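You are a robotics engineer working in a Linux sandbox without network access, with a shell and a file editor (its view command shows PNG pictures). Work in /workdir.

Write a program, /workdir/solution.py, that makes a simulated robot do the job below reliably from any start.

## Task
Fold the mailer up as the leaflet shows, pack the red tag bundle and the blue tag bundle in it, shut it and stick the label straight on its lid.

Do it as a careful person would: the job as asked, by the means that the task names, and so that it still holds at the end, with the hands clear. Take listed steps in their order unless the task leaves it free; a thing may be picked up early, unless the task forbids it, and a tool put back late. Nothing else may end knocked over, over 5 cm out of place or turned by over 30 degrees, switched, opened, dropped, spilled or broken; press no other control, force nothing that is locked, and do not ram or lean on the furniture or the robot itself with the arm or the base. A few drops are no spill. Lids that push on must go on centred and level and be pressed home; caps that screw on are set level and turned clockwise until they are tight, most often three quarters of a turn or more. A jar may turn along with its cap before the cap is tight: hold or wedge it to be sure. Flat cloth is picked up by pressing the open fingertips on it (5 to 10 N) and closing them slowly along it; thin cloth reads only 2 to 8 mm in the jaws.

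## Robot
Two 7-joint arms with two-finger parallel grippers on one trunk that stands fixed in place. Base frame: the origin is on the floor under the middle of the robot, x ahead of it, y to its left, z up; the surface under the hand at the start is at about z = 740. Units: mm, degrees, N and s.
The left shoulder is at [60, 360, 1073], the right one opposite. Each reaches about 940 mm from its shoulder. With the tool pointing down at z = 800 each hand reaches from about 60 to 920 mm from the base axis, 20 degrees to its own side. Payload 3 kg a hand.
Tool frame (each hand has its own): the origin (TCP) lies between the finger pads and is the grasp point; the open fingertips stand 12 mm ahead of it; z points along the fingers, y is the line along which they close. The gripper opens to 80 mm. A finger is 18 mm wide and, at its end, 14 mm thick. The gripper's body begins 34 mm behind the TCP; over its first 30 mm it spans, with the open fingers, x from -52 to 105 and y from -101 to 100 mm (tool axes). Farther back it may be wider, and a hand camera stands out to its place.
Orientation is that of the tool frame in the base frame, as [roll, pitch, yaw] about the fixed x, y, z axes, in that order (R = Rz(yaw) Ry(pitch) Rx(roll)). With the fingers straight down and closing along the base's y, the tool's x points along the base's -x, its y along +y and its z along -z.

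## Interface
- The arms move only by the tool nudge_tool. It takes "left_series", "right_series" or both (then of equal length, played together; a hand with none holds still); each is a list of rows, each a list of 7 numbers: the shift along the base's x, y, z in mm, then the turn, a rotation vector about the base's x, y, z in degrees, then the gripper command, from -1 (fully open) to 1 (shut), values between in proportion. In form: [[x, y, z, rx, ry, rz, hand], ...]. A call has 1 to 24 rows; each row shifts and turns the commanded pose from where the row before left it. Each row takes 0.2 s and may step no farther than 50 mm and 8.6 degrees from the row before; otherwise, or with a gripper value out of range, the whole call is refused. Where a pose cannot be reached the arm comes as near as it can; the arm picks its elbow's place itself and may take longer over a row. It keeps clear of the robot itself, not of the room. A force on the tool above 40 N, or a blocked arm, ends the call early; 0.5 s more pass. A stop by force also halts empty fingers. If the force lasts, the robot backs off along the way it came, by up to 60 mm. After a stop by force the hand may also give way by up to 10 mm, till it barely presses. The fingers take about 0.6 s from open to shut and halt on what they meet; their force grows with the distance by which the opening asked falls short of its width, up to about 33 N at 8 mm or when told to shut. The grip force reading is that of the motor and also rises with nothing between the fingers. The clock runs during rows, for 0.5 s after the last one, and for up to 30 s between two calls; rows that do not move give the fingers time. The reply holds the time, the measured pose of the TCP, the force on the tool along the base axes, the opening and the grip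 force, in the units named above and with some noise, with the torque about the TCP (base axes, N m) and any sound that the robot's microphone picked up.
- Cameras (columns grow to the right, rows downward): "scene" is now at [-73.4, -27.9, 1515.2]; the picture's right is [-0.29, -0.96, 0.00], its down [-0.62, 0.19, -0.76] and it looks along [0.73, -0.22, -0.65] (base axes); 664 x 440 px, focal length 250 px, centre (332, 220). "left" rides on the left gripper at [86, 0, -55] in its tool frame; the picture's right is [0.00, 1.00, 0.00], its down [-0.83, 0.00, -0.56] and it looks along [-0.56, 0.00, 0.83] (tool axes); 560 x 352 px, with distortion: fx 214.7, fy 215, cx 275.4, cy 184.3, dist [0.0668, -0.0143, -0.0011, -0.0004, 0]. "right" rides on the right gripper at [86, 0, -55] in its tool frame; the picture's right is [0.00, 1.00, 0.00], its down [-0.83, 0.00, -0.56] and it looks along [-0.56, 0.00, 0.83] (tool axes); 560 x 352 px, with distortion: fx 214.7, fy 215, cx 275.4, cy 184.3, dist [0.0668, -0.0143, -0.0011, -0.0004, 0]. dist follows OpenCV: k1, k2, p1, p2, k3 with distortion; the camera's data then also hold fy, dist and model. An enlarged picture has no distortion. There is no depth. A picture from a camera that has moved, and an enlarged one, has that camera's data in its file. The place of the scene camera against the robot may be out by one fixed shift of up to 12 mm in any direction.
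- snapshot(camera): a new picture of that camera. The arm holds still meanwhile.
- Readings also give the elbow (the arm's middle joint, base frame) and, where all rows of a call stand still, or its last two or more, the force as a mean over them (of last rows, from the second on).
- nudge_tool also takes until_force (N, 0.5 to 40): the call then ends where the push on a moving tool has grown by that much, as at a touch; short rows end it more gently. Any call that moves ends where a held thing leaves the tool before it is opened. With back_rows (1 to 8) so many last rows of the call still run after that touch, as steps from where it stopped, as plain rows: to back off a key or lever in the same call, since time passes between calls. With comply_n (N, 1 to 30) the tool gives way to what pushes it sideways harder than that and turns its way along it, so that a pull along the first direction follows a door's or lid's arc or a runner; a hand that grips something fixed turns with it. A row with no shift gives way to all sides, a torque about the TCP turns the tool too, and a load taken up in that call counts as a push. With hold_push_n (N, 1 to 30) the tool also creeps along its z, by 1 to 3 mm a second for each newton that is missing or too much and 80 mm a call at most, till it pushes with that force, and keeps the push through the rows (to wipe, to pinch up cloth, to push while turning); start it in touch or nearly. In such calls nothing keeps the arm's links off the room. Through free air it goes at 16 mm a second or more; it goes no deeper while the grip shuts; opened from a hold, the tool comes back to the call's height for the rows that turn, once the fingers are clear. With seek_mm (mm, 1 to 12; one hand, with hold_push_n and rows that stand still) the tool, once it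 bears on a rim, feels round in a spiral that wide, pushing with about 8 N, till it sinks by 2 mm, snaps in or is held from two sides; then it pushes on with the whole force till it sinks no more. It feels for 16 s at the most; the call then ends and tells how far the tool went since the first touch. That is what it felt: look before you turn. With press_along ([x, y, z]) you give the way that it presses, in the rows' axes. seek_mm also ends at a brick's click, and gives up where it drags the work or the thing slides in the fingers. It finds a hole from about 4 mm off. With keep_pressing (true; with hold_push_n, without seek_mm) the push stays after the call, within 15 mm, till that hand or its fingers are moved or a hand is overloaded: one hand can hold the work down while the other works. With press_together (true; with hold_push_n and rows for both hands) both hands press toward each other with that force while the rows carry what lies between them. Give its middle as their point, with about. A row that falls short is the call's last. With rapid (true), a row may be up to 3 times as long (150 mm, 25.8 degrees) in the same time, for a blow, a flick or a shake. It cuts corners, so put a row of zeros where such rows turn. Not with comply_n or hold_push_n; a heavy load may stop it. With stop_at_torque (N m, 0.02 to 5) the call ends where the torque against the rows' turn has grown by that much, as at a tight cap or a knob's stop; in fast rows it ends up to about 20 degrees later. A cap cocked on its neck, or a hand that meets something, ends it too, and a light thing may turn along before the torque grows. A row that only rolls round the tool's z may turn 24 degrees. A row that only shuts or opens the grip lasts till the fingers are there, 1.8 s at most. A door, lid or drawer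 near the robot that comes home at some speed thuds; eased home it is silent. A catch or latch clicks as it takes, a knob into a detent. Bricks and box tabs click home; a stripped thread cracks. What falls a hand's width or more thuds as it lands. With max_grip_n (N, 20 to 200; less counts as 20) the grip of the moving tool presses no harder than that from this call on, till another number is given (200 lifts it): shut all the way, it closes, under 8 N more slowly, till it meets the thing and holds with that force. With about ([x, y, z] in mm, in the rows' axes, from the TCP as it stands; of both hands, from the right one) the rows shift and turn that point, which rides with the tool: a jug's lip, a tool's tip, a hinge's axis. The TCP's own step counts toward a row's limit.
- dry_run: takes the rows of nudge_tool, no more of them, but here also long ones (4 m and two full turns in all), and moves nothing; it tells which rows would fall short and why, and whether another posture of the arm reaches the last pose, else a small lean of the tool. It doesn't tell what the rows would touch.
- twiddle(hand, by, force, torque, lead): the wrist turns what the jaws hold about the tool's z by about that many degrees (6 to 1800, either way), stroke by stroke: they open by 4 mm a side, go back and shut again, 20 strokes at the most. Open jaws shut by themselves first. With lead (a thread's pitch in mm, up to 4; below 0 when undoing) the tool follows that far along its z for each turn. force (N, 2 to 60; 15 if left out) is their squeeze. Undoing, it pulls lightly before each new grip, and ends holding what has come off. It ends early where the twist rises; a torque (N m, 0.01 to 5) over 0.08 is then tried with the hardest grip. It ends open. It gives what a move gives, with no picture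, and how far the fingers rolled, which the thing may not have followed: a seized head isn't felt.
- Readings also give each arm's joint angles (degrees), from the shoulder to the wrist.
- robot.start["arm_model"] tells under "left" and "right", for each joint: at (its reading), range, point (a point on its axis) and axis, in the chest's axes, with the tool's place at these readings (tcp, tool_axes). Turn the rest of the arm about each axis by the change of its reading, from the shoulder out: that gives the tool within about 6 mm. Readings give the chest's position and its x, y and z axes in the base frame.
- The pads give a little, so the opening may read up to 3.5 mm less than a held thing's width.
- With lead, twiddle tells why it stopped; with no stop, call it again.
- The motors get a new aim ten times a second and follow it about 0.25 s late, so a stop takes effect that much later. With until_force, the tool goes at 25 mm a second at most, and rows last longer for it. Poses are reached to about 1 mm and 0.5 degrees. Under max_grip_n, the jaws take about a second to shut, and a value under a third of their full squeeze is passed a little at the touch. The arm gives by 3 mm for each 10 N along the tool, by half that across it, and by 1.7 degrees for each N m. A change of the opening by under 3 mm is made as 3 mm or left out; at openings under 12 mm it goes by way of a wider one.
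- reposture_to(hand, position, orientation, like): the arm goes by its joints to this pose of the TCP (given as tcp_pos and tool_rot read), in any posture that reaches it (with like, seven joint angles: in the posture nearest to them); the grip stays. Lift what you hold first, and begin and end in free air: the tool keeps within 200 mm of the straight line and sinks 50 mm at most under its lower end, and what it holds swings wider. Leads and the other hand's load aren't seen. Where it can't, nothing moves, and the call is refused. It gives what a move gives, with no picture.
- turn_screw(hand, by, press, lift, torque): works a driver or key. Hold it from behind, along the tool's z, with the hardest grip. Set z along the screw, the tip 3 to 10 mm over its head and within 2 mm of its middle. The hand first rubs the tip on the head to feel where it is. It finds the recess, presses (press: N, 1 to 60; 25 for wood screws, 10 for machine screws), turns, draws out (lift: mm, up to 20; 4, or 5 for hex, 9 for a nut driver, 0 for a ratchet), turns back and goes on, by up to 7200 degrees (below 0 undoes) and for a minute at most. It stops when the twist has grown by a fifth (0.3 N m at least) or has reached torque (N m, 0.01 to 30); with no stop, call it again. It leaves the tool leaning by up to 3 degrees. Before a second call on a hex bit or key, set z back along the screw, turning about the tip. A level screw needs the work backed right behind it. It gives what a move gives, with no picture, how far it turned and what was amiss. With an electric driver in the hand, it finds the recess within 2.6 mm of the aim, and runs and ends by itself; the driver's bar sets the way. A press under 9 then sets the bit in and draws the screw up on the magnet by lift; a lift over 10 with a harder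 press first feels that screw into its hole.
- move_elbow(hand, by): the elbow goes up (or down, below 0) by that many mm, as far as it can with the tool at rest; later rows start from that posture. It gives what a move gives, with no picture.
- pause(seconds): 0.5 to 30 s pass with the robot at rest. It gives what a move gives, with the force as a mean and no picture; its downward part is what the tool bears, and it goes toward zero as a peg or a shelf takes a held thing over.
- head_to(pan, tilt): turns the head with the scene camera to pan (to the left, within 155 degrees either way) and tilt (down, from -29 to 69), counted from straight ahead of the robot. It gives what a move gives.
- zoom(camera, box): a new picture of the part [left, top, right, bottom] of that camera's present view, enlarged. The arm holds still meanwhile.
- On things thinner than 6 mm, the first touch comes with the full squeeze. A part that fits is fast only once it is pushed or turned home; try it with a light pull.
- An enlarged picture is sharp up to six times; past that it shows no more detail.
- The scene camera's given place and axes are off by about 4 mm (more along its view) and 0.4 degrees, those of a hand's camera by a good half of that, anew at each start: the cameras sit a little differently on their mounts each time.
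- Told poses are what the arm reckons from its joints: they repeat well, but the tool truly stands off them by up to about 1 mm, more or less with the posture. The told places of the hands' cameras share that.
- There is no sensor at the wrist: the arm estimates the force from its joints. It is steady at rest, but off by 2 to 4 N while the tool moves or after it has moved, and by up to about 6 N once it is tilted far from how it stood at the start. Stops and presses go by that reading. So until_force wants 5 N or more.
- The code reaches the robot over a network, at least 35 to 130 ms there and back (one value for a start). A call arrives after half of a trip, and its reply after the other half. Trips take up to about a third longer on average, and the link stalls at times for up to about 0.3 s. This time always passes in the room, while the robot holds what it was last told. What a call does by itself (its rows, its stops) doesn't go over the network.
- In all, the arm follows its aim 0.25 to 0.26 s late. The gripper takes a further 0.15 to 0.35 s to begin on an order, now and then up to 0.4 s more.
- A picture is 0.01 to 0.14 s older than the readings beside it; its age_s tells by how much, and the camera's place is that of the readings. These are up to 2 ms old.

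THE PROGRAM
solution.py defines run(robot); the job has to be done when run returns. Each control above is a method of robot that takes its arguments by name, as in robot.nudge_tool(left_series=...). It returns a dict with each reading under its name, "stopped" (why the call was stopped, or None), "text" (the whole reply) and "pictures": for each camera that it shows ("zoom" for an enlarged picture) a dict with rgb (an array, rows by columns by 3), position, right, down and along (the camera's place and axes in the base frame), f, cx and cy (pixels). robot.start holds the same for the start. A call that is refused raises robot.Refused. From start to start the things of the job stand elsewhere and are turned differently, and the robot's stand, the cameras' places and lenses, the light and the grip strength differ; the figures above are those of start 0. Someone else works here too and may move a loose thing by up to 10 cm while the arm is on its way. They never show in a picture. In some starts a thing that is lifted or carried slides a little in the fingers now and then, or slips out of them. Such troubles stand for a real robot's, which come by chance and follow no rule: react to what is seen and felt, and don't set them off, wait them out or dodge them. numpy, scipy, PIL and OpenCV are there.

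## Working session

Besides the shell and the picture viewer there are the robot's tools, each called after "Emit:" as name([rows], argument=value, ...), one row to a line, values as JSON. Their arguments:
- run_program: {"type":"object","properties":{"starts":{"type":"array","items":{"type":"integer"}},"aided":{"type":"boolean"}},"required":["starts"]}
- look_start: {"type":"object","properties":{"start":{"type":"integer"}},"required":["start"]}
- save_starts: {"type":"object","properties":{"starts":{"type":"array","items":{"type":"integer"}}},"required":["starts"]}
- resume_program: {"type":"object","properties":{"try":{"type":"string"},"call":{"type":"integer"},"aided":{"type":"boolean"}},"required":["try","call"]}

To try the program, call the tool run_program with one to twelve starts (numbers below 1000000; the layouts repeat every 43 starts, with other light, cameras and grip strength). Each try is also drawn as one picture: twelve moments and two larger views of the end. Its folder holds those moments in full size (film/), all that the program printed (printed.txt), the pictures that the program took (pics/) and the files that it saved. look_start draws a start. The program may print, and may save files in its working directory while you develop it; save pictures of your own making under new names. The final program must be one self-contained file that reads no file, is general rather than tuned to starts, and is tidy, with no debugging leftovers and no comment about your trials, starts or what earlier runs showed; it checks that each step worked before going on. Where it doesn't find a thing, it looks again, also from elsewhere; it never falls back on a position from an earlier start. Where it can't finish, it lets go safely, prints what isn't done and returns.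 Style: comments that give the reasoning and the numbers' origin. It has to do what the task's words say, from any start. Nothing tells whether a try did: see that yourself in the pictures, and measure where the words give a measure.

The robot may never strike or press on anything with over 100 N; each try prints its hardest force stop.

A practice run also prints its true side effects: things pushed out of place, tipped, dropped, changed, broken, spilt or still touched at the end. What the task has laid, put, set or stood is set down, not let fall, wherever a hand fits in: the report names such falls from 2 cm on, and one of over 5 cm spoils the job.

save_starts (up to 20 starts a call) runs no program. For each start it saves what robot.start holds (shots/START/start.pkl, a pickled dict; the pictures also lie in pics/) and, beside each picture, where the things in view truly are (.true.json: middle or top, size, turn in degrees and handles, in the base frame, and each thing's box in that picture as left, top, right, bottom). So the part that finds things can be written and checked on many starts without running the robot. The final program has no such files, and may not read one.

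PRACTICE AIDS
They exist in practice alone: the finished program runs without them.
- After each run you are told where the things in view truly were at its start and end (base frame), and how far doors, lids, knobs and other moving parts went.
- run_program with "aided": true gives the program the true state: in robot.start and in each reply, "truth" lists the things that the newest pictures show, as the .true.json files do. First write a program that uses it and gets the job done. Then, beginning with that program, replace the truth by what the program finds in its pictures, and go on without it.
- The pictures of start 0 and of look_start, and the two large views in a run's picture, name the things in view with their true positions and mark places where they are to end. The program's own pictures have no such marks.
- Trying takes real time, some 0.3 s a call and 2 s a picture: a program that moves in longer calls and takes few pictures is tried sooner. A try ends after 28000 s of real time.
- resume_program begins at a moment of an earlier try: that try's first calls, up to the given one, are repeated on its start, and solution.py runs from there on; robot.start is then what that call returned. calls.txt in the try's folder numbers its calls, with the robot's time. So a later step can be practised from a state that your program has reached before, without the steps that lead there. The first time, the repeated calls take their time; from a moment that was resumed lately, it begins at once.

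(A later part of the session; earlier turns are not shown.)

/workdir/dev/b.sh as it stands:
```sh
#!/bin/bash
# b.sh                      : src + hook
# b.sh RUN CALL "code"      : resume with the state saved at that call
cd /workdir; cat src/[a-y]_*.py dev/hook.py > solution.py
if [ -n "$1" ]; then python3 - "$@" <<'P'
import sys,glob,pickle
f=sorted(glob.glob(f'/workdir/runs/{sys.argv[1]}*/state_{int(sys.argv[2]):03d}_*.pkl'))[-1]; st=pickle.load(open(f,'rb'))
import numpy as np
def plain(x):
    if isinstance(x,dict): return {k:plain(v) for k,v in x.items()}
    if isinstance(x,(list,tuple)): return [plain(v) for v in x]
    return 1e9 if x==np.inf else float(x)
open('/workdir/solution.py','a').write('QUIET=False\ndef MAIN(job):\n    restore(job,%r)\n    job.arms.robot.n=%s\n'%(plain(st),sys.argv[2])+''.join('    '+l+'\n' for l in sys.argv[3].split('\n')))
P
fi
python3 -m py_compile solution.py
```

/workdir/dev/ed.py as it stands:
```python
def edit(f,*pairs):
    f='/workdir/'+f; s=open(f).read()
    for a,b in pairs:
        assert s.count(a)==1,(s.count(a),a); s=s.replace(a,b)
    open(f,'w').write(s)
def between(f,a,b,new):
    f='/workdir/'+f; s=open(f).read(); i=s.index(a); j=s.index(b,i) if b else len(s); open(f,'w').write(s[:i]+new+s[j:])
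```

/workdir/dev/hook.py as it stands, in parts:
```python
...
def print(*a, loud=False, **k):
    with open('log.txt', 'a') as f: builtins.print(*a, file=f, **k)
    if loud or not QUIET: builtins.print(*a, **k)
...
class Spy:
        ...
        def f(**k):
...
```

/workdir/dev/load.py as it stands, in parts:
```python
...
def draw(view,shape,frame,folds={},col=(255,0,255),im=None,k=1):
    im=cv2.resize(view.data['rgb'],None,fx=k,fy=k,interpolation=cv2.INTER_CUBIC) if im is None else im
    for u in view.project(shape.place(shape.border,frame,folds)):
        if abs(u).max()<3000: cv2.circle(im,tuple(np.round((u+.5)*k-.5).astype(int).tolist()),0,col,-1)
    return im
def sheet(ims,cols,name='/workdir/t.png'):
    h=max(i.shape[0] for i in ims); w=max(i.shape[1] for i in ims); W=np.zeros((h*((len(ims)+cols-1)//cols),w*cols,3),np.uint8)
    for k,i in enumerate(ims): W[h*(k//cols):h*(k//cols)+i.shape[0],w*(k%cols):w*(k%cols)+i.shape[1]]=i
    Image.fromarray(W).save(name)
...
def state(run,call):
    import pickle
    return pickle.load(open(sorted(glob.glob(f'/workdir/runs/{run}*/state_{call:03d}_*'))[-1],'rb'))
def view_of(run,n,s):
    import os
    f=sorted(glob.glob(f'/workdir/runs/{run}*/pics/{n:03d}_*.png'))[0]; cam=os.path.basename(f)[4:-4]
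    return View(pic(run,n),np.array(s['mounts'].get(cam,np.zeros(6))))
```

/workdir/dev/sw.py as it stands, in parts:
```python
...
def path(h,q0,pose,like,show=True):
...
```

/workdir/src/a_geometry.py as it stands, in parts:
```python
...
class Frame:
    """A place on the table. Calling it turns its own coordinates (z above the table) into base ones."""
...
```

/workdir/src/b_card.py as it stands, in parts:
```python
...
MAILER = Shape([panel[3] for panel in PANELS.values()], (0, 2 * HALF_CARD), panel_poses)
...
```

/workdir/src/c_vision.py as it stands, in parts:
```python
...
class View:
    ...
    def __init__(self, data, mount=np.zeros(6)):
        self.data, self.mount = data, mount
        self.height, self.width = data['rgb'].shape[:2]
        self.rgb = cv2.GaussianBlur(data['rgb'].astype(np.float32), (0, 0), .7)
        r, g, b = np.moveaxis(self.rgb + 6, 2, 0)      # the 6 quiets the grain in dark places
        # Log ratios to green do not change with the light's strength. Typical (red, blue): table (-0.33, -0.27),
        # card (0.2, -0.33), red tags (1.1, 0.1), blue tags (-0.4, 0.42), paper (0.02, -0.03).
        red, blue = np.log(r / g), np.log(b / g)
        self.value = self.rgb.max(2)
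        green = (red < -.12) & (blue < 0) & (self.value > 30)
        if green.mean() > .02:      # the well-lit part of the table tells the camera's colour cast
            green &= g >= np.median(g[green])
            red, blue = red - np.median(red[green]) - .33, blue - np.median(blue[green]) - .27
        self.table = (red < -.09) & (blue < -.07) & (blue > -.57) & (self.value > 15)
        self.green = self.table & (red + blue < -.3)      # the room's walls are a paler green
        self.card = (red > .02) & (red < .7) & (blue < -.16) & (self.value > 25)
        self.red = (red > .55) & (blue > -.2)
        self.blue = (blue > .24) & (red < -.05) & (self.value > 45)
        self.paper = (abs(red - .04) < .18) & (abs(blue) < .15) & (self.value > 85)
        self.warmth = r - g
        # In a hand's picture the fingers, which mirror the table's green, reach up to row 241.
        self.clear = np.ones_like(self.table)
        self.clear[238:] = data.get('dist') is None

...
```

View /workdir/runs/162_start40/film.png

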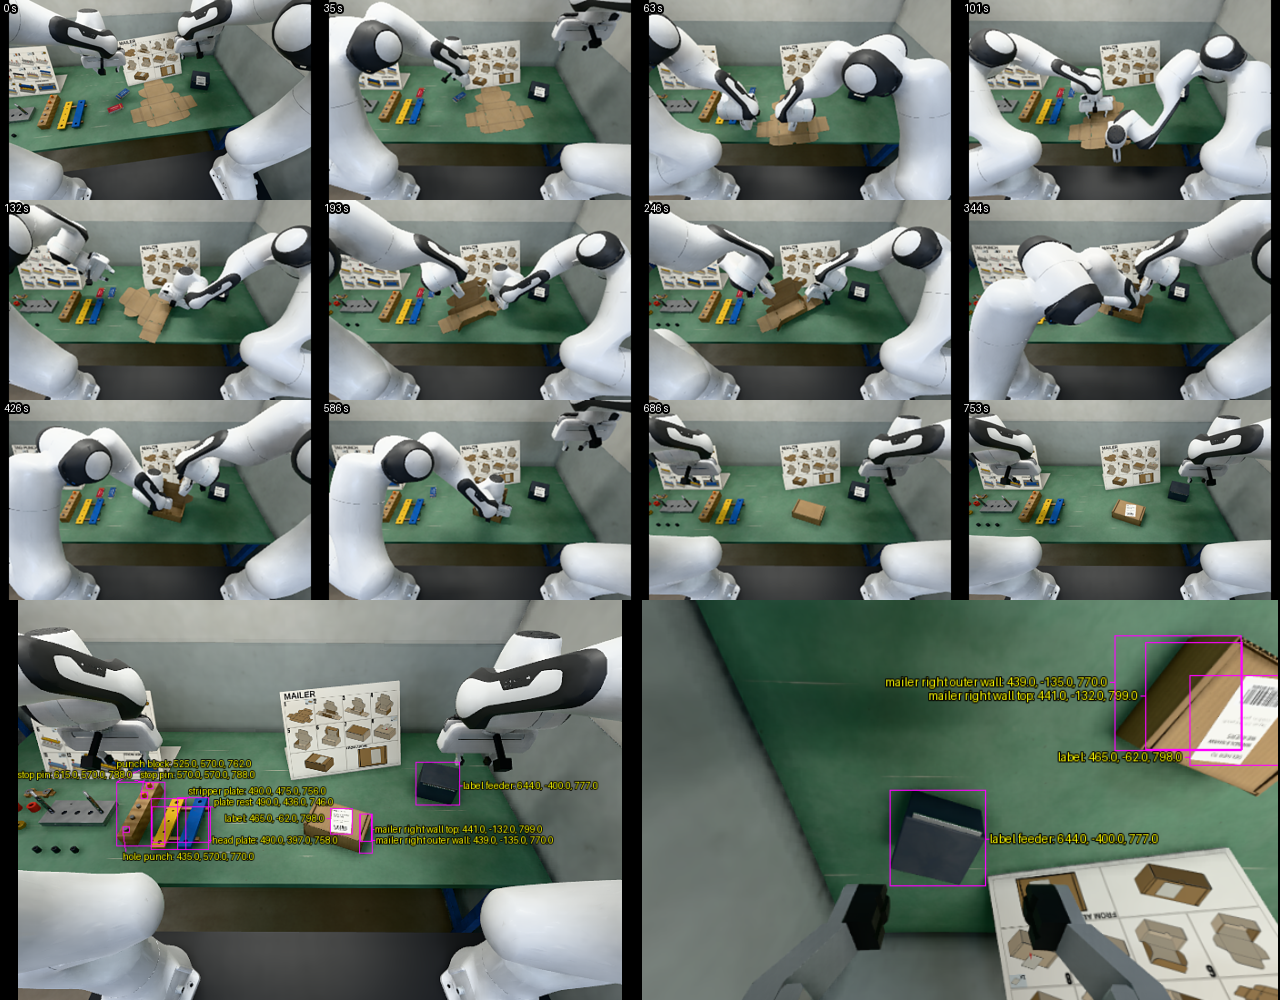

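```bash
cd /workdir; python3 - <<'E'
import sys; sys.path.insert(0,'dev')
from ed import *
edit('src/c_vision.py',
("""        green = (red < -.12) & (blue < 0) & (self.value > 30)
""","""        neutral = lambda: (abs(red - .04) < .18) & (abs(blue) < .15) & (self.value > 85)
        self.paper = neutral()
        green = (red < -.12) & (blue < 0) & (self.value > 30)
"""),
("""        self.paper = (abs(red - .04) < .18) & (abs(blue) < .15) & (self.value > 85)
""","""        self.paper |= neutral()     # with or without the cast, as a table without its sheen overstates that
"""))
E
dev/b.sh 162_start40 312 "trace_label(job,2)
job.take_label()"
```

```text
(no output)
```

Emit:
resume_program(try="runs/162_start40", call=312, aided=true)

```text
start 40: the program ran to its end; ended at 703 s after 17 calls; force stops 2, the hardest at 40 N; side effects: order label is still touched; picture: runs/163_start40/film.png
truly, at the start (base frame, mm): mailer middle [467.0, -119.0, 741.0], turned -80.0 degrees; red tag bundle middle [501.0, 184.0, 748.0], turned -70.0 degrees; mailer inside top [471.0, -118.0, 743.0], turned -80.0 degrees; blue tag bundle middle [618.0, 142.0, 748.0], turned 135.0 degrees; label middle [606.0, -386.0, 815.0], turned -109.0 degrees; label feeder middle [645.0, -400.0, 777.0], turned -109.0 degrees; mailer right back ear middle [566.0, -211.0, 741.0], turned to 0.0 degrees (shut 90.0, open 0.0); mailer right inner wall middle [499.0, -296.0, 741.0], turned to 0.0 degrees (shut 90.0, open 0.0); mailer right wall top middle [493.0, -265.0, 741.0], turned to 0.0 degrees (shut 90.0, open 0.0); mailer left inner wall middle [435.0, 58.0, 741.0], turned to 0.0 degrees (shut 90.0, open 0.0); mailer right outer wall middle [488.0, -234.0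, 741.0], turned to -0.0 degrees (shut 90.0, open 0.0); mailer left back ear middle [527.0, 3.0, 741.0], turned to 0.0 degrees (shut 90.0, open 0.0); mailer left lid wing middle [611.0, 7.0, 741.0], turned to 0.0 degrees (shut 90.0, open 0.0); mailer right lid wing middle [646.0, -186.0, 741.0], turned to 0.0 degrees (shut 90.0, open 0.0); mailer left wall top middle [440.0, 28.0, 741.0], turned to 0.0 degrees (shut 90.0, open 0.0); mailer left outer wall middle [446.0, -4.0, 741.0], turned to -0.0 degrees (shut 90.0, open 0.0)
truly, at the end (base frame, mm): mailer middle [474.0, -53.0, 741.0], turned -111.0 degrees; red tag bundle middle [468.0, -82.0, 751.0], turned -21.0 degrees; mailer inside top [478.0, -54.0, 743.0], turned -111.0 degrees; blue tag bundle middle [490.0, -27.0, 751.0], turned 160.0 degrees; label middle [601.0, -385.0, 867.0], turned -109.0 degrees; label feeder middle [645.0, -400.0, 777.0], turned -109.0 degrees; hole punch middle [435.0, 570.0, 770.0], turned -90.0 degrees; stripper plate middle [490.0, 475.0, 756.0], turned 0.0 degrees; stop pin middle [570.0, 570.0, 788.0], turned -90.0 degrees; head plate middle [490.0, 397.0, 758.0], turned 0.0 degrees; plate rest middle [490.0, 436.0, 746.0], turned -90.0 degrees; punch block middle [525.0, 570.0, 762.0], turned -90.0 degrees; mailer right back ear middle [472.0, -143.0, 768.0], turned to 89.5 degrees (shut 90.0, open 0.0); stop pin middle [615.0, 570.0, 788.0], turned -90.0 degrees; mailer right wall top middle [444.0, -133.0, 799.0], turned to 89.6 degrees (shut 90.0, open 0.0); mailer right outer wall middle [442.0, -136.0, 770.0], turned to 89.5 degrees (shut 90.0, open 0.0)
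truly, parts that move: mailer right back ear turns from 90 (shut) to 0 (open) degrees: 0 at the start, -6.7 to 130.3 on the way, 89.5 at the end; mailer right inner wall turns from 90 (shut) to 0 (open) degrees: 0 at the start, -1.9 to 101.2 on the way, 89.7 at the end; mailer right wall top turns from 90 (shut) to 0 (open) degrees: 0 at the start, -2.3 to 98.3 on the way, 89.6 at the end; mailer left inner wall turns from 90 (shut) to 0 (open) degrees: 0 at the start, -2.3 to 111.6 on the way, 89.6 at the end; mailer right outer wall turns from 90 (shut) to 0 (open) degrees: -0 at the start, -5.4 to 90.4 on the way, 89.5 at the end; mailer left back ear turns from 90 (shut) to 0 (open) degrees: 0 at the start, -1.3 to 131.7 on the way, 89.5 at the end; mailer left lid wing turns from 90 (shut) to 0 (open) degrees: 0 at the start, -1.5 to 163 on the way, 90.7 at the end; mailer right lid wing turns from 90 (shut) to 0 (open) degrees: 0 at the start, -1.3 to 157.6 on the way, 88.9 at the end
  316 find_label 0.4,-2.7,0.6
  L t02 [262.8 201.8  83.2] F [-1.5  0.6 -0.2] w59.8 [262.3 240.3  75. ] 2.5 0 [814.0, 816.0]
  L t03 [262.4 240.1 116.2] F [-0.3  1.2 -0.7] w59.8 [262.2 248.9  89. ] 2.5 0 [815.0, 842.0]
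  L t04 [262.3 213.4 101.9] F [-0.8  1.7  2.6] w0.3 [261.8 249.8  88. ] 2.5 0 [815.0, 841.0]
  L t05 [263.3 229.5 141.2] F [0.1 1.  0.5] w0.3 [263.  257.8 107. ] 2.5 50 [815.0, 880.0]
  L t06 [262.9 214.6 166.8] F [-0.1  1.6 -1.8] w0.3 [263.2 235.3 127. ] 2.5 63 [829.0, 905.0]
329 take_label q [-13.  19.  27. 127. -68.  70.   1.]
```

```bash
cd /workdir; dev/b.sh 163_start40 316 "
arms, roll = job.arms, 30
job.rest('right')
lift = lambda fold, opening: label_end(job.label, FEEDER_HEIGHT, fold, roll, opening)
outside = lift(-15, 60).shifted(job.label.way(0, -25))
arms.swing_to('right', outside.raised(55), arms.roomy_posture('right', outside.raised(35)))
arms.settle('right', outside)
arms.go('right', [lift(fold, 60) for fold in (-15, *steps(-15, 90 - roll, 8))], step=8)
lab(job,'t01')
ops=(60,60,52,44,36,28,20,12,4,0,0,0,0)
trace_label(job,0)
arms.go('right', [lift(60, o).opened(p) for o,p in zip(ops[2:]+(0,0),ops)])
arms.go('right', [label_slope(job.label, FEEDER_HEIGHT, slope, roll) for slope in (22, 35, 50)], step=5)
"; sed -i 's/^    $//' solution.py; python3 -m py_compile solution.py
```

```text
(no output)
```

Emit:
resume_program(try="runs/162_start40", call=312, aided=true)

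```text
start 40: the program ran to its end; ended at 694 s after 9 calls; force stops 0; side effects: order label is still touched; picture: runs/164_start40/film.png
truly, at the start (base frame, mm): mailer middle [467.0, -119.0, 741.0], turned -80.0 degrees; red tag bundle middle [501.0, 184.0, 748.0], turned -70.0 degrees; mailer inside top [471.0, -118.0, 743.0], turned -80.0 degrees; blue tag bundle middle [618.0, 142.0, 748.0], turned 135.0 degrees; label middle [606.0, -386.0, 815.0], turned -109.0 degrees; label feeder middle [645.0, -400.0, 777.0], turned -109.0 degrees; mailer right back ear middle [566.0, -211.0, 741.0], turned to 0.0 degrees (shut 90.0, open 0.0); mailer right inner wall middle [499.0, -296.0, 741.0], turned to 0.0 degrees (shut 90.0, open 0.0); mailer right wall top middle [493.0, -265.0, 741.0], turned to 0.0 degrees (shut 90.0, open 0.0); mailer left inner wall middle [435.0, 58.0, 741.0], turned to 0.0 degrees (shut 90.0, open 0.0); mailer right outer wall middle [488.0, -234.0, 741.0], turned to -0.0 degrees (shut 90.0, open 0.0); mailer left back ear middle [527.0, 3.0, 741.0], turned to 0.0 degrees (shut 90.0, open 0.0); mailer left lid wing middle [611.0, 7.0, 741.0], turned to 0.0 degrees (shut 90.0, open 0.0); mailer right lid wing middle [646.0, -186.0, 741.0], turned to 0.0 degrees (shut 90.0, open 0.0); mailer left wall top middle [440.0, 28.0, 741.0], turned to 0.0 degrees (shut 90.0, open 0.0); mailer left outer wall middle [446.0, -4.0, 741.0], turned to -0.0 degrees (shut 90.0, open 0.0)
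truly, at the end (base frame, mm): label middle [622.0, -391.0, 848.0], turned -109.0 degrees; label feeder middle [645.0, -400.0, 777.0], turned -109.0 degrees; hole punch middle [480.0, 570.0, 770.0], turned -90.0 degrees; hole punch middle [435.0, 570.0, 770.0], turned -90.0 degrees; hole punch middle [525.0, 570.0, 770.0], turned -90.0 degrees; stripper plate middle [490.0, 475.0, 756.0], turned 0.0 degrees; stop pin middle [570.0, 570.0, 788.0], turned -90.0 degrees; head plate middle [490.0, 397.0, 758.0], turned 0.0 degrees; plate rest middle [490.0, 436.0, 746.0], turned -90.0 degrees; punch block middle [525.0, 570.0, 762.0], turned -90.0 degrees; stop pin middle [615.0, 570.0, 788.0], turned -90.0 degrees; mailer right wall top middle [444.0, -133.0, 799.0], turned to 89.6 degrees (shut 90.0, open 0.0); mailer right outer wall middle [442.0, -136.0, 770.0], turned to 89.5 degrees (shut 90.0, open 0.0); mailer right lid wing middle [447.0, -126.0, 776.0], turned to 88.9 degrees (shut 90.0, open 0.0); mailer lid middle [475.0, -53.0, 796.0], turned to 91.5 degrees (shut 90.0, open 0.0); mailer leaflet middle [829.0, -80.0, 873.0], turned -78.0 degrees
truly, parts that move: mailer right back ear turns from 90 (shut) to 0 (open) degrees: 0 at the start, 0 to 0 on the way, 0 at the end; mailer right inner wall turns from 90 (shut) to 0 (open) degrees: 0 at the start, 0 to 0 on the way, 0 at the end; mailer right wall top turns from 90 (shut) to 0 (open) degrees: 0 at the start, 0 to 89.6 on the way, 89.6 at the end; mailer left inner wall turns from 90 (shut) to 0 (open) degrees: 0 at the start, 0 to 0 on the way, 0 at the end; mailer right outer wall turns from 90 (shut) to 0 (open) degrees: -0 at the start, -0 to 89.5 on the way, 89.5 at the end; mailer left back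 ear turns from 90 (shut) to 0 (open) degrees: 0 at the start, 0 to 0 on the way, 0 at the end; mailer left lid wing turns from 90 (shut) to 0 (open) degrees: 0 at the start, 0 to 0 on the way, 0 at the end; mailer right lid wing turns from 90 (shut) to 0 (open) degrees: 0 at the start, 0 to 88.9 on the way, 88.9 at the end
  L t01 [262.  240.  116.2] F [0.1 0.4 0.4] w59.8 [261.8 249.8  89. ] 2.5 0 [815.0, 842.0]
  L t01 [262.8 213.5 100.8] F [-1.4 -0.   0.5] w0.3 [261.8 249.8  88. ] 2.5 1 [815.0, 841.0]
  L t02 [262.5 229.9 141.1] F [-0.7  1.2 -1.2] w0.3 [261.1 257.  108. ] 2.5 51 [815.0, 881.0]
```

```bash
cd /workdir; sed -n 266,290p runs/162_start49/calls.txt | tr '\n' ';'; ls runs/162_start49/pics | grep png | tail -9; cat > dev/t1.py <<'E'
exec(open('/workdir/dev/load.py').read())
import os,json
s=state('162_start49',285); B=Frame(*s['box']); print(B, s['bundles'])
ns=[int(f[:3]) for f in sorted(os.listdir('/workdir/runs/162_start49/pics')) if f.endswith('png')][-7:]
ims=[]
for n in ns[:1]+ns[1:2]+ns[3:]:
    v=view_of('162_start49',n,s); ims.append(draw(v,MAILER,B,s['folds']))
sheet(ims,2)
E
python3 dev/t1.py
```

```text
266 522.2 s nudge_tool;267 525.3 s reposture_to;268 526.5 s nudge_tool;269 526.5 s snapshot;270 528.6 s nudge_tool;271 530.6 s reposture_to;272 531.8 s nudge_tool;273 533.9 s nudge_tool;274 537.7 s nudge_tool;275 540.3 s pause;276 544.0 s nudge_tool;277 545.3 s nudge_tool;278 549.6 s reposture_to;279 552.8 s reposture_to;280 554.9 s nudge_tool;281 554.9 s snapshot;282 556.1 s nudge_tool;283 556.2 s snapshot;284 558.0 s nudge_tool;285 560.6 s nudge_tool;286 565.7 s nudge_tool;287 565.8 s snapshot;288 566.1 s snapshot;289 566.4 s snapshot;290 566.6 s snapshot;296_right.png
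308_right.png
313_right.png
326_left.png
328_left.png
332_left.png
333_scene.png
334_left.png
335_right.png
(539.9, -51.7) turned -109.3 {'red': (656.4896234089056, 420.8937606600208, 179.71177951172123), 'blue': (654.9, 340.0, 180.0)}
```

View /workdir/t.png

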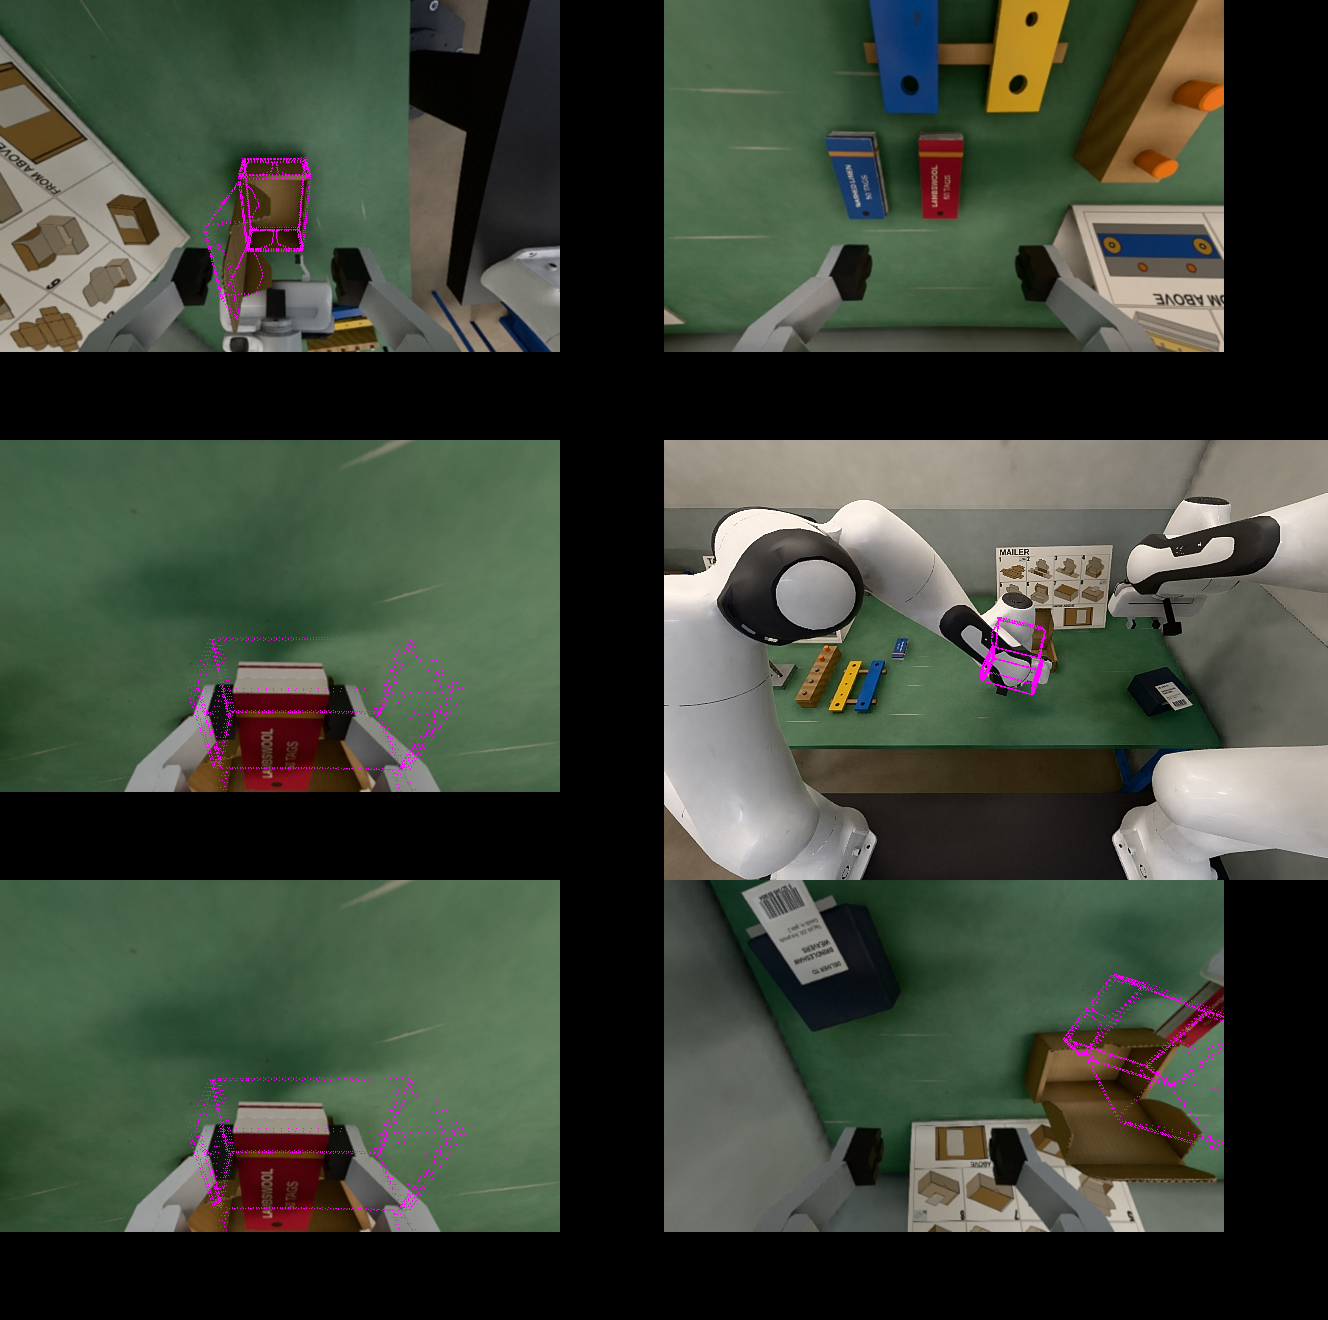

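```bash
cd /workdir; for s in 27 49 42; do echo == $s; awk '/park_bundles/{p=1} /get_hold/{p=0} p' runs/162_start$s/log.txt | cut -c1-260; done; grep -n '!' runs/162_start27/log.txt runs/162_start49/log.txt runs/162_start42/log.txt | grep -v 'heard\|left the tool' | cut -c1-250; sed -n 57,80p runs/162_start27/calls.txt | tr '\n' ';'
```

```text
== 27
29 park_bundles
  32 follow_blank (488.3, -136.0) turned 75.7 d3 1.8,0.8,0.3
  39 follow_blank (464.8, 23.0) turned 75.8 d9 1.7,1.3,0.2
  42 follow_blank (465.4, 24.7) turned 75.9 d2 0.0,1.4,0.1
  49 follow_blank (442.3, 4.0) turned 30.4 d22 1.3,2.8,-0.4
  52 follow_blank (443.2, 5.4) turned 30.2 d2 -0.2,2.0,-0.2
  59 follow_blank (400.9, 2.2) turned -9.6 d25 -0.4,2.8,-0.4
  62 follow_blank (401.4, 1.6) turned -9.4 d1 -0.9,3.3,-0.6
   !65 row 14 (left hand): F passed its limit at 40 N (the readings are from after the stop); 
  70 follow_blank (369.5, 14.0) turned -44.4 d51 -2.5,1.8,0.4
  73 follow_blank (369.6, 15.0) turned -44.5 d1 -1.8,1.0,0.5
   !76 row 3 (left hand): F passed its limit at 40 N (the readings are from after the stop); 
   !77 row 7 (left hand): F passed its limit at 40 N (the readings are from after the stop); 
   !78 row 8 (left hand): F passed its limit at 40 N (the readings are from after the stop); 
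  82 follow_blank (351.2, 21.4) turned -63.7 d83 -0.7,0.1,-0.3
  85 follow_blank (350.9, 20.1) turned -63.7 d1 -1.7,1.0,-0.3
  92 follow_blank (358.7, 101.0) turned -91.7 d15 -2.0,-0.7,-0.3
  95 follow_blank (358.5, 101.2) turned -91.8 d0 -1.8,-0.6,-0.2
  102 follow_blank (369.9, 94.1) turned -91.5 d2 -0.9,0.1,-0.5
102 bring_to_edge
113 calibrate 0.3,0.9,-0.5 [ 2.4 -0.9  1.2 -0.1  0.2  0. ] [ 0.2  1.1  2.6 -0.  -0.3  0. ] [0. 0. 0. 0. 0. 0.]
  118 unmoved l True
126 hook_front
== 49
29 park_bundles
  32 follow_blank (514.9, -87.4) turned 114.1 d6 0.7,0.6,-0.1
  39 follow_blank (511.4, 46.0) turned 113.3 d14 0.2,0.4,0.7
  42 follow_blank (511.6, 47.4) turned 113.3 d1 -1.1,1.1,0.7
  49 follow_blank (502.7, 80.2) turned 153.1 d47 0.1,1.4,-0.1
  52 follow_blank (502.4, 81.0) turned 153.3 d1 -0.5,2.0,-0.3
  59 follow_blank (490.2, 88.3) turned -176.4 d82 1.3,1.2,0.4
  62 follow_blank (489.3, 89.0) turned -176.4 d1 0.5,2.0,0.4
   !65 row 10 (right hand): F passed its limit at 40 N (the readings are from after the stop); 
  70 follow_blank (439.6, 71.4) turned -135.5 d33 0.7,1.2,0.5
  73 follow_blank (439.9, 70.3) turned -135.2 d2 0.1,0.2,0.2
  80 follow_blank (439.9, 33.3) turned -93.0 d19 -0.7,0.1,-0.0
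  83 follow_blank (440.4, 34.2) turned -93.0 d1 0.3,-0.4,-0.0
  90 follow_blank (367.6, 98.5) turned -91.1 d7 0.5,-0.5,0.1
90 bring_to_edge
101 calibrate 1.0,1.5,0.3 [-1.   1.3 -1.9  0.1  0.1  0.1] [ 1.   1.6  2.  -0.2 -0.1 -0.2] [0. 0. 0. 0. 0. 0.]
  106 unmoved l True
114 hook_front
== 42
42 park_bundles
  45 follow_blank (467.2, -175.8) turned -30.4 d22 -0.4,-1.7,0.4
  48 follow_blank (467.1, -175.7) turned -30.4 d0 -0.3,-1.6,0.4
  55 follow_blank (456.6, -40.6) turned -34.6 d52 0.3,-1.5,-0.4
  58 follow_blank (457.0, -40.8) turned -34.9 d1 -0.1,-1.6,-0.1
   !61 row 20 (left hand): the arm was blocked (hand on something outside);  [ 277. -288. 1306.]
  66 follow_blank (427.4, 38.6) turned -85.3 d8 1.6,-0.5,0.3
  69 follow_blank (427.2, 38.3) turned -85.4 d1 1.3,-0.3,0.4
  76 follow_blank (414.6, 101.4) turned -95.6 d3 1.5,-0.5,-0.4
76 bring_to_edge
87 calibrate 0.6,-0.6,-0.4 [-0.1  1.6  0.1 -0.1  0.   0.1] [-1.2  1.2  2.1 -0.1  0.  -0. ] [0. 0. 0. 0. 0. 0.]
  92 unmoved l True
100 hook_front
runs/162_start27/log.txt:12:   !65 row 14 (left hand): F passed its limit at 40 N (the readings are from after the stop); 
runs/162_start27/log.txt:15:   !76 row 3 (left hand): F passed its limit at 40 N (the readings are from after the stop); 
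runs/162_start27/log.txt:16:   !77 row 7 (left hand): F passed its limit at 40 N (the readings are from after the stop); 
runs/162_start27/log.txt:17:   !78 row 8 (left hand): F passed its limit at 40 N (the readings are from after the stop); 
runs/162_start27/log.txt:90:   !334 row 3 (left hand): F passed its limit at 40 N (the readings are from after the stop); 
runs/162_start49/log.txt:12:   !65 row 10 (right hand): F passed its limit at 40 N (the readings are from after the stop); 
runs/162_start49/log.txt:54:   !230 row 6 (left hand): F passed its limit at 40 N (the readings are from after the stop); 
runs/162_start49/log.txt:55:   !231 row 4 (left hand): F passed its limit at 40 N (the readings are from after the stop); 
runs/162_start49/log.txt:56:   !232 row 8 (left hand): F changed by as much as was asked; the commanded pose now lies on the row's line, as far along as the tool got
runs/162_start42/log.txt:11:   !61 row 20 (left hand): the arm was blocked (hand on something outside);  [ 277. -288. 1306.]
runs/162_start42/log.txt:53:   !227 row 8 (left hand): F passed its limit at 40 N (the readings are from after the stop); 
57 86.8 s nudge_tool;58 86.8 s snapshot;59 86.9 s snapshot;60 88.6 s nudge_tool;61 88.6 s snapshot;62 88.7 s snapshot;63 90.4 s nudge_tool;64 91.7 s nudge_tool;65 95.1 s nudge_tool;66 97.2 s nudge_tool;67 98.4 s nudge_tool;68 99.9 s nudge_tool;69 100.0 s snapshot;70 100.0 s snapshot;71 101.7 s nudge_tool;72 101.8 s snapshot;73 101.8 s snapshot;74 104.0 s nudge_tool;75 105.4 s nudge_tool;76 106.5 s nudge_tool;77 108.4 s nudge_tool;78 110.4 s nudge_tool;79 111.5 s nudge_tool;80 113.1 s nudge_tool;
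```

```bash
cd /workdir; dev/b.sh 162_start27 73 "
arms=job.arms
f=arms.call
def w(control, **k):
    if control=='nudge_tool' and len(k.get('left_series',[]))>12:
        for i in range(0,len(k['left_series']),3):
            r=f(control, **{**k,'left_series':k['left_series'][i:i+3],'right_series':k['right_series'][i:i+3]})
            print(i,[ (np.round(arms.pose(h).place),np.round(arms.force(h))) for h in HANDS], r['stopped'])
            if r['stopped']: break
        peek(job,'t%02d'%arms.robot.n,('scene',),300,'')
        raise Trouble('end')
    return f(control, **k)
arms.call=w
job.slide_blank(Frame(361, 94, -90), 7, 7)
"; sed -i 's/^    $//' solution.py; python3 -m py_compile solution.py
```

```text
(no output)
```

Emit:
resume_program(try="runs/162_start27", call=73, aided=true)

```text
start 27: the program ran to its end; ended at 132 s after 35 calls; force stops 1, the hardest at 40 N; side effects: none; picture: runs/165_start27/film.png
truly, at the start (base frame, mm): mailer middle [488.0, -134.0, 741.0], turned 76.0 degrees; red tag bundle middle [499.0, 140.0, 748.0], turned 61.0 degrees; mailer inside top [484.0, -133.0, 743.0], turned 76.0 degrees; blue tag bundle middle [663.0, 161.0, 748.0], turned -44.0 degrees; label middle [439.0, -499.0, 815.0], turned -62.0 degrees; mailer left outer wall middle [459.0, -248.0, 741.0], turned to -0.0 degrees (shut 90.0, open 0.0); mailer left wall top middle [451.0, -279.0, 741.0], turned to 0.0 degrees (shut 90.0, open 0.0); mailer left inner wall middle [443.0, -309.0, 741.0], turned to 0.0 degrees (shut 90.0, open 0.0); mailer left front ear middle [539.0, -260.0, 741.0], turned to -0.0 degrees (shut 90.0, open 0.0); mailer left back ear middle [382.0, -219.0, 741.0], turned to 0.0 degrees (shut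 90.0, open 0.0); mailer front wall middle [567.0, -155.0, 741.0], turned to 0.0 degrees (shut 90.0, open 0.0); label feeder middle [475.0, -480.0, 777.0], turned -62.0 degrees; mailer back wall middle [408.0, -114.0, 741.0], turned to -0.0 degrees (shut 90.0, open 0.0); mailer left lid wing middle [304.0, -188.0, 741.0], turned to 0.0 degrees (shut 90.0, open 0.0); mailer right inner wall middle [533.0, 40.0, 741.0], turned to 0.0 degrees (shut 90.0, open 0.0); mailer right wall top middle [525.0, 10.0, 741.0], turned to 0.0 degrees (shut 90.0, open 0.0)
truly, at the end (base frame, mm): mailer middle [352.0, 104.0, 742.0], turned -90.0 degrees; red tag bundle middle [647.0, 339.0, 748.0], turned 180.0 degrees; mailer inside top [356.0, 104.0, 743.0], turned -90.0 degrees; blue tag bundle middle [648.0, 420.0, 748.0], turned 0.0 degrees; label middle [439.0, -499.0, 815.0], turned -62.0 degrees; mailer left back ear middle [433.0, 213.0, 742.0], turned to 0.0 degrees (shut 90.0, open 0.0); mailer right outer wall middle [352.0, -13.0, 741.0], turned to -0.0 degrees (shut 90.0, open 0.0); mailer right wall top middle [352.0, -44.0, 742.0], turned to 0.1 degrees (shut 90.0, open 0.0); mailer right front ear middle [271.0, -4.0, 742.0], turned to 0.1 degrees (shut 90.0, open 0.0); mailer left lid wing middle [516.0, 202.0, 742.0], turned to -0.0 degrees (shut 90.0, open 0.0); mailer left outer wall middle [352.0, 221.0, 742.0], turned to 0.0 degrees (shut 90.0, open 0.0); mailer right back ear middle [433.0, -4.0, 742.0], turned to 0.1 degrees (shut 90.0, open 0.0); mailer left wall top middle [352.0, 253.0, 742.0], turned to 0.0 degrees (shut 90.0, open 0.0); mailer right inner wall middle [352.0, -76.0, 742.0], turned to 0.0 degrees (shut 90.0, open 0.0); mailer left inner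 wall middle [352.0, 285.0, 742.0], turned to 0.0 degrees (shut 90.0, open 0.0); mailer front wall middle [270.0, 105.0, 742.0], turned to 0.0 degrees (shut 90.0, open 0.0)
truly, parts that move: mailer left outer wall turns from 90 (shut) to 0 (open) degrees: -0 at the start, -0 to -0 on the way, 0 at the end; mailer left wall top turns from 90 (shut) to 0 (open) degrees: 0 at the start, 0 to 0.1 on the way, 0 at the end; mailer left inner wall turns from 90 (shut) to 0 (open) degrees: 0 at the start, 0 to 0 on the way, 0 at the end; mailer left front ear turns from 90 (shut) to 0 (open) degrees: -0 at the start, -0 to -0 on the way, 0 at the end; mailer left back ear turns from 90 (shut) to 0 (open) degrees: 0 at the start, 0 to 0.1 on the way, 0 at the end; mailer front wall turns from 90 (shut) to 0 (open) degrees: 0 at the start, 0 to 0 on the way, 0 at the end; mailer back wall turns from 90 (shut) to 0 (open) degrees: -0 at the start, -0 to -0 on the way, -0 at the end; mailer left lid wing turns from 90 (shut) to 0 (open) degrees: 0 at the start, 0 to 0.1 on the way, -0 at the end
  76 follow_blank (369.7, 15.1) turned -44.5 d0 -1.8,0.9,0.5
0 [(array([356., 147., 757.]), array([-3., -2.,  7.])), (array([442., -44., 757.]), array([ 2., -1.,  5.]))] None
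3 [(array([372., 161., 756.]), array([-4., -4., 11.])), (array([427., -42., 757.]), array([2., 0., 7.]))] None
6 [(array([388., 172., 756.]), array([-4., -3.,  9.])), (array([412., -37., 757.]), array([ 3., -2.,  6.]))] None
9 [(array([406., 181., 756.]), array([-4., -4.,  7.])), (array([396., -29., 757.]), array([ 1., -1.,  6.]))] None
12 [(array([422., 187., 757.]), array([-4., -1.,  8.])), (array([380., -20., 757.]), array([ 0., -5.,  8.]))] None
15 [(array([438., 191., 757.]), array([-4., -0.,  8.])), (array([365.,  -7., 757.]), array([ 1., -4.,  8.]))] None
18 [(array([453., 192., 756.]), array([-4.,  1.,  8.])), (array([351.,   8., 757.]), array([-0., -6.,  6.]))] None
21 [(array([458., 192., 757.]), array([-5.,  1.,  8.])), (array([346.,  13., 757.]), array([ 0., -6.,  6.]))] None
  > t86 
        @-75.0,51.0,-45.5 t0
  92 follow_blank (352.3, 103.4) turned -90.1 d67 -0.6,-0.3,0.1
  95 follow_blank (351.2, 103.2) turned -90.5 d2 -0.8,0.8,0.5
0 [(array([501., 263., 762.]), array([0., 1., 0.])), (array([291.,  54., 762.]), array([-1.,  0.,  0.]))] None
3 [(array([493., 259., 762.]), array([2., 0., 2.])), (array([299.,  50., 761.]), array([-0., -0., -1.]))] None
6 [(array([485., 256., 761.]), array([2., 0., 1.])), (array([306.,  45., 760.]), array([-1.,  2., -1.]))] None
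9 [(array([477., 252., 760.]), array([ 1.,  0., -0.])), (array([314.,  42., 761.]), array([ 0.,  1., -0.]))] None
12 [(array([469., 248., 760.]), array([ 0.,  0., -0.])), (array([321.,  37., 760.]), array([-1.,  2., -0.]))] None
15 [(array([460., 244., 759.]), array([0., 0., 0.])), (array([328.,  33., 759.]), array([-2.,  0.,  0.]))] None
18 [(array([453., 241., 759.]), array([ 2., -0.,  1.])), (array([336.,  28., 758.]), array([-2.,  1., -1.]))] None
21 [(array([444., 236., 758.]), array([1., 0., 2.])), (array([344.,  24., 758.]), array([-2.,  2., -1.]))] None
  > t104 
        @-0.8,0.8,0.5 t0
TROUBLE 105 end [('slide_blank', 1044)]
left [-133.6   91.7   18. ] [1.4 0.1 1.7] 0.0 [   8.   22.   14.  151.   44.    6. -113.]
right [79.  -6.6 18.2] [-2.1  2.2 -0.8] 0.0 [ 29.  30.  26. 144.  27.  -5. -68.]
```

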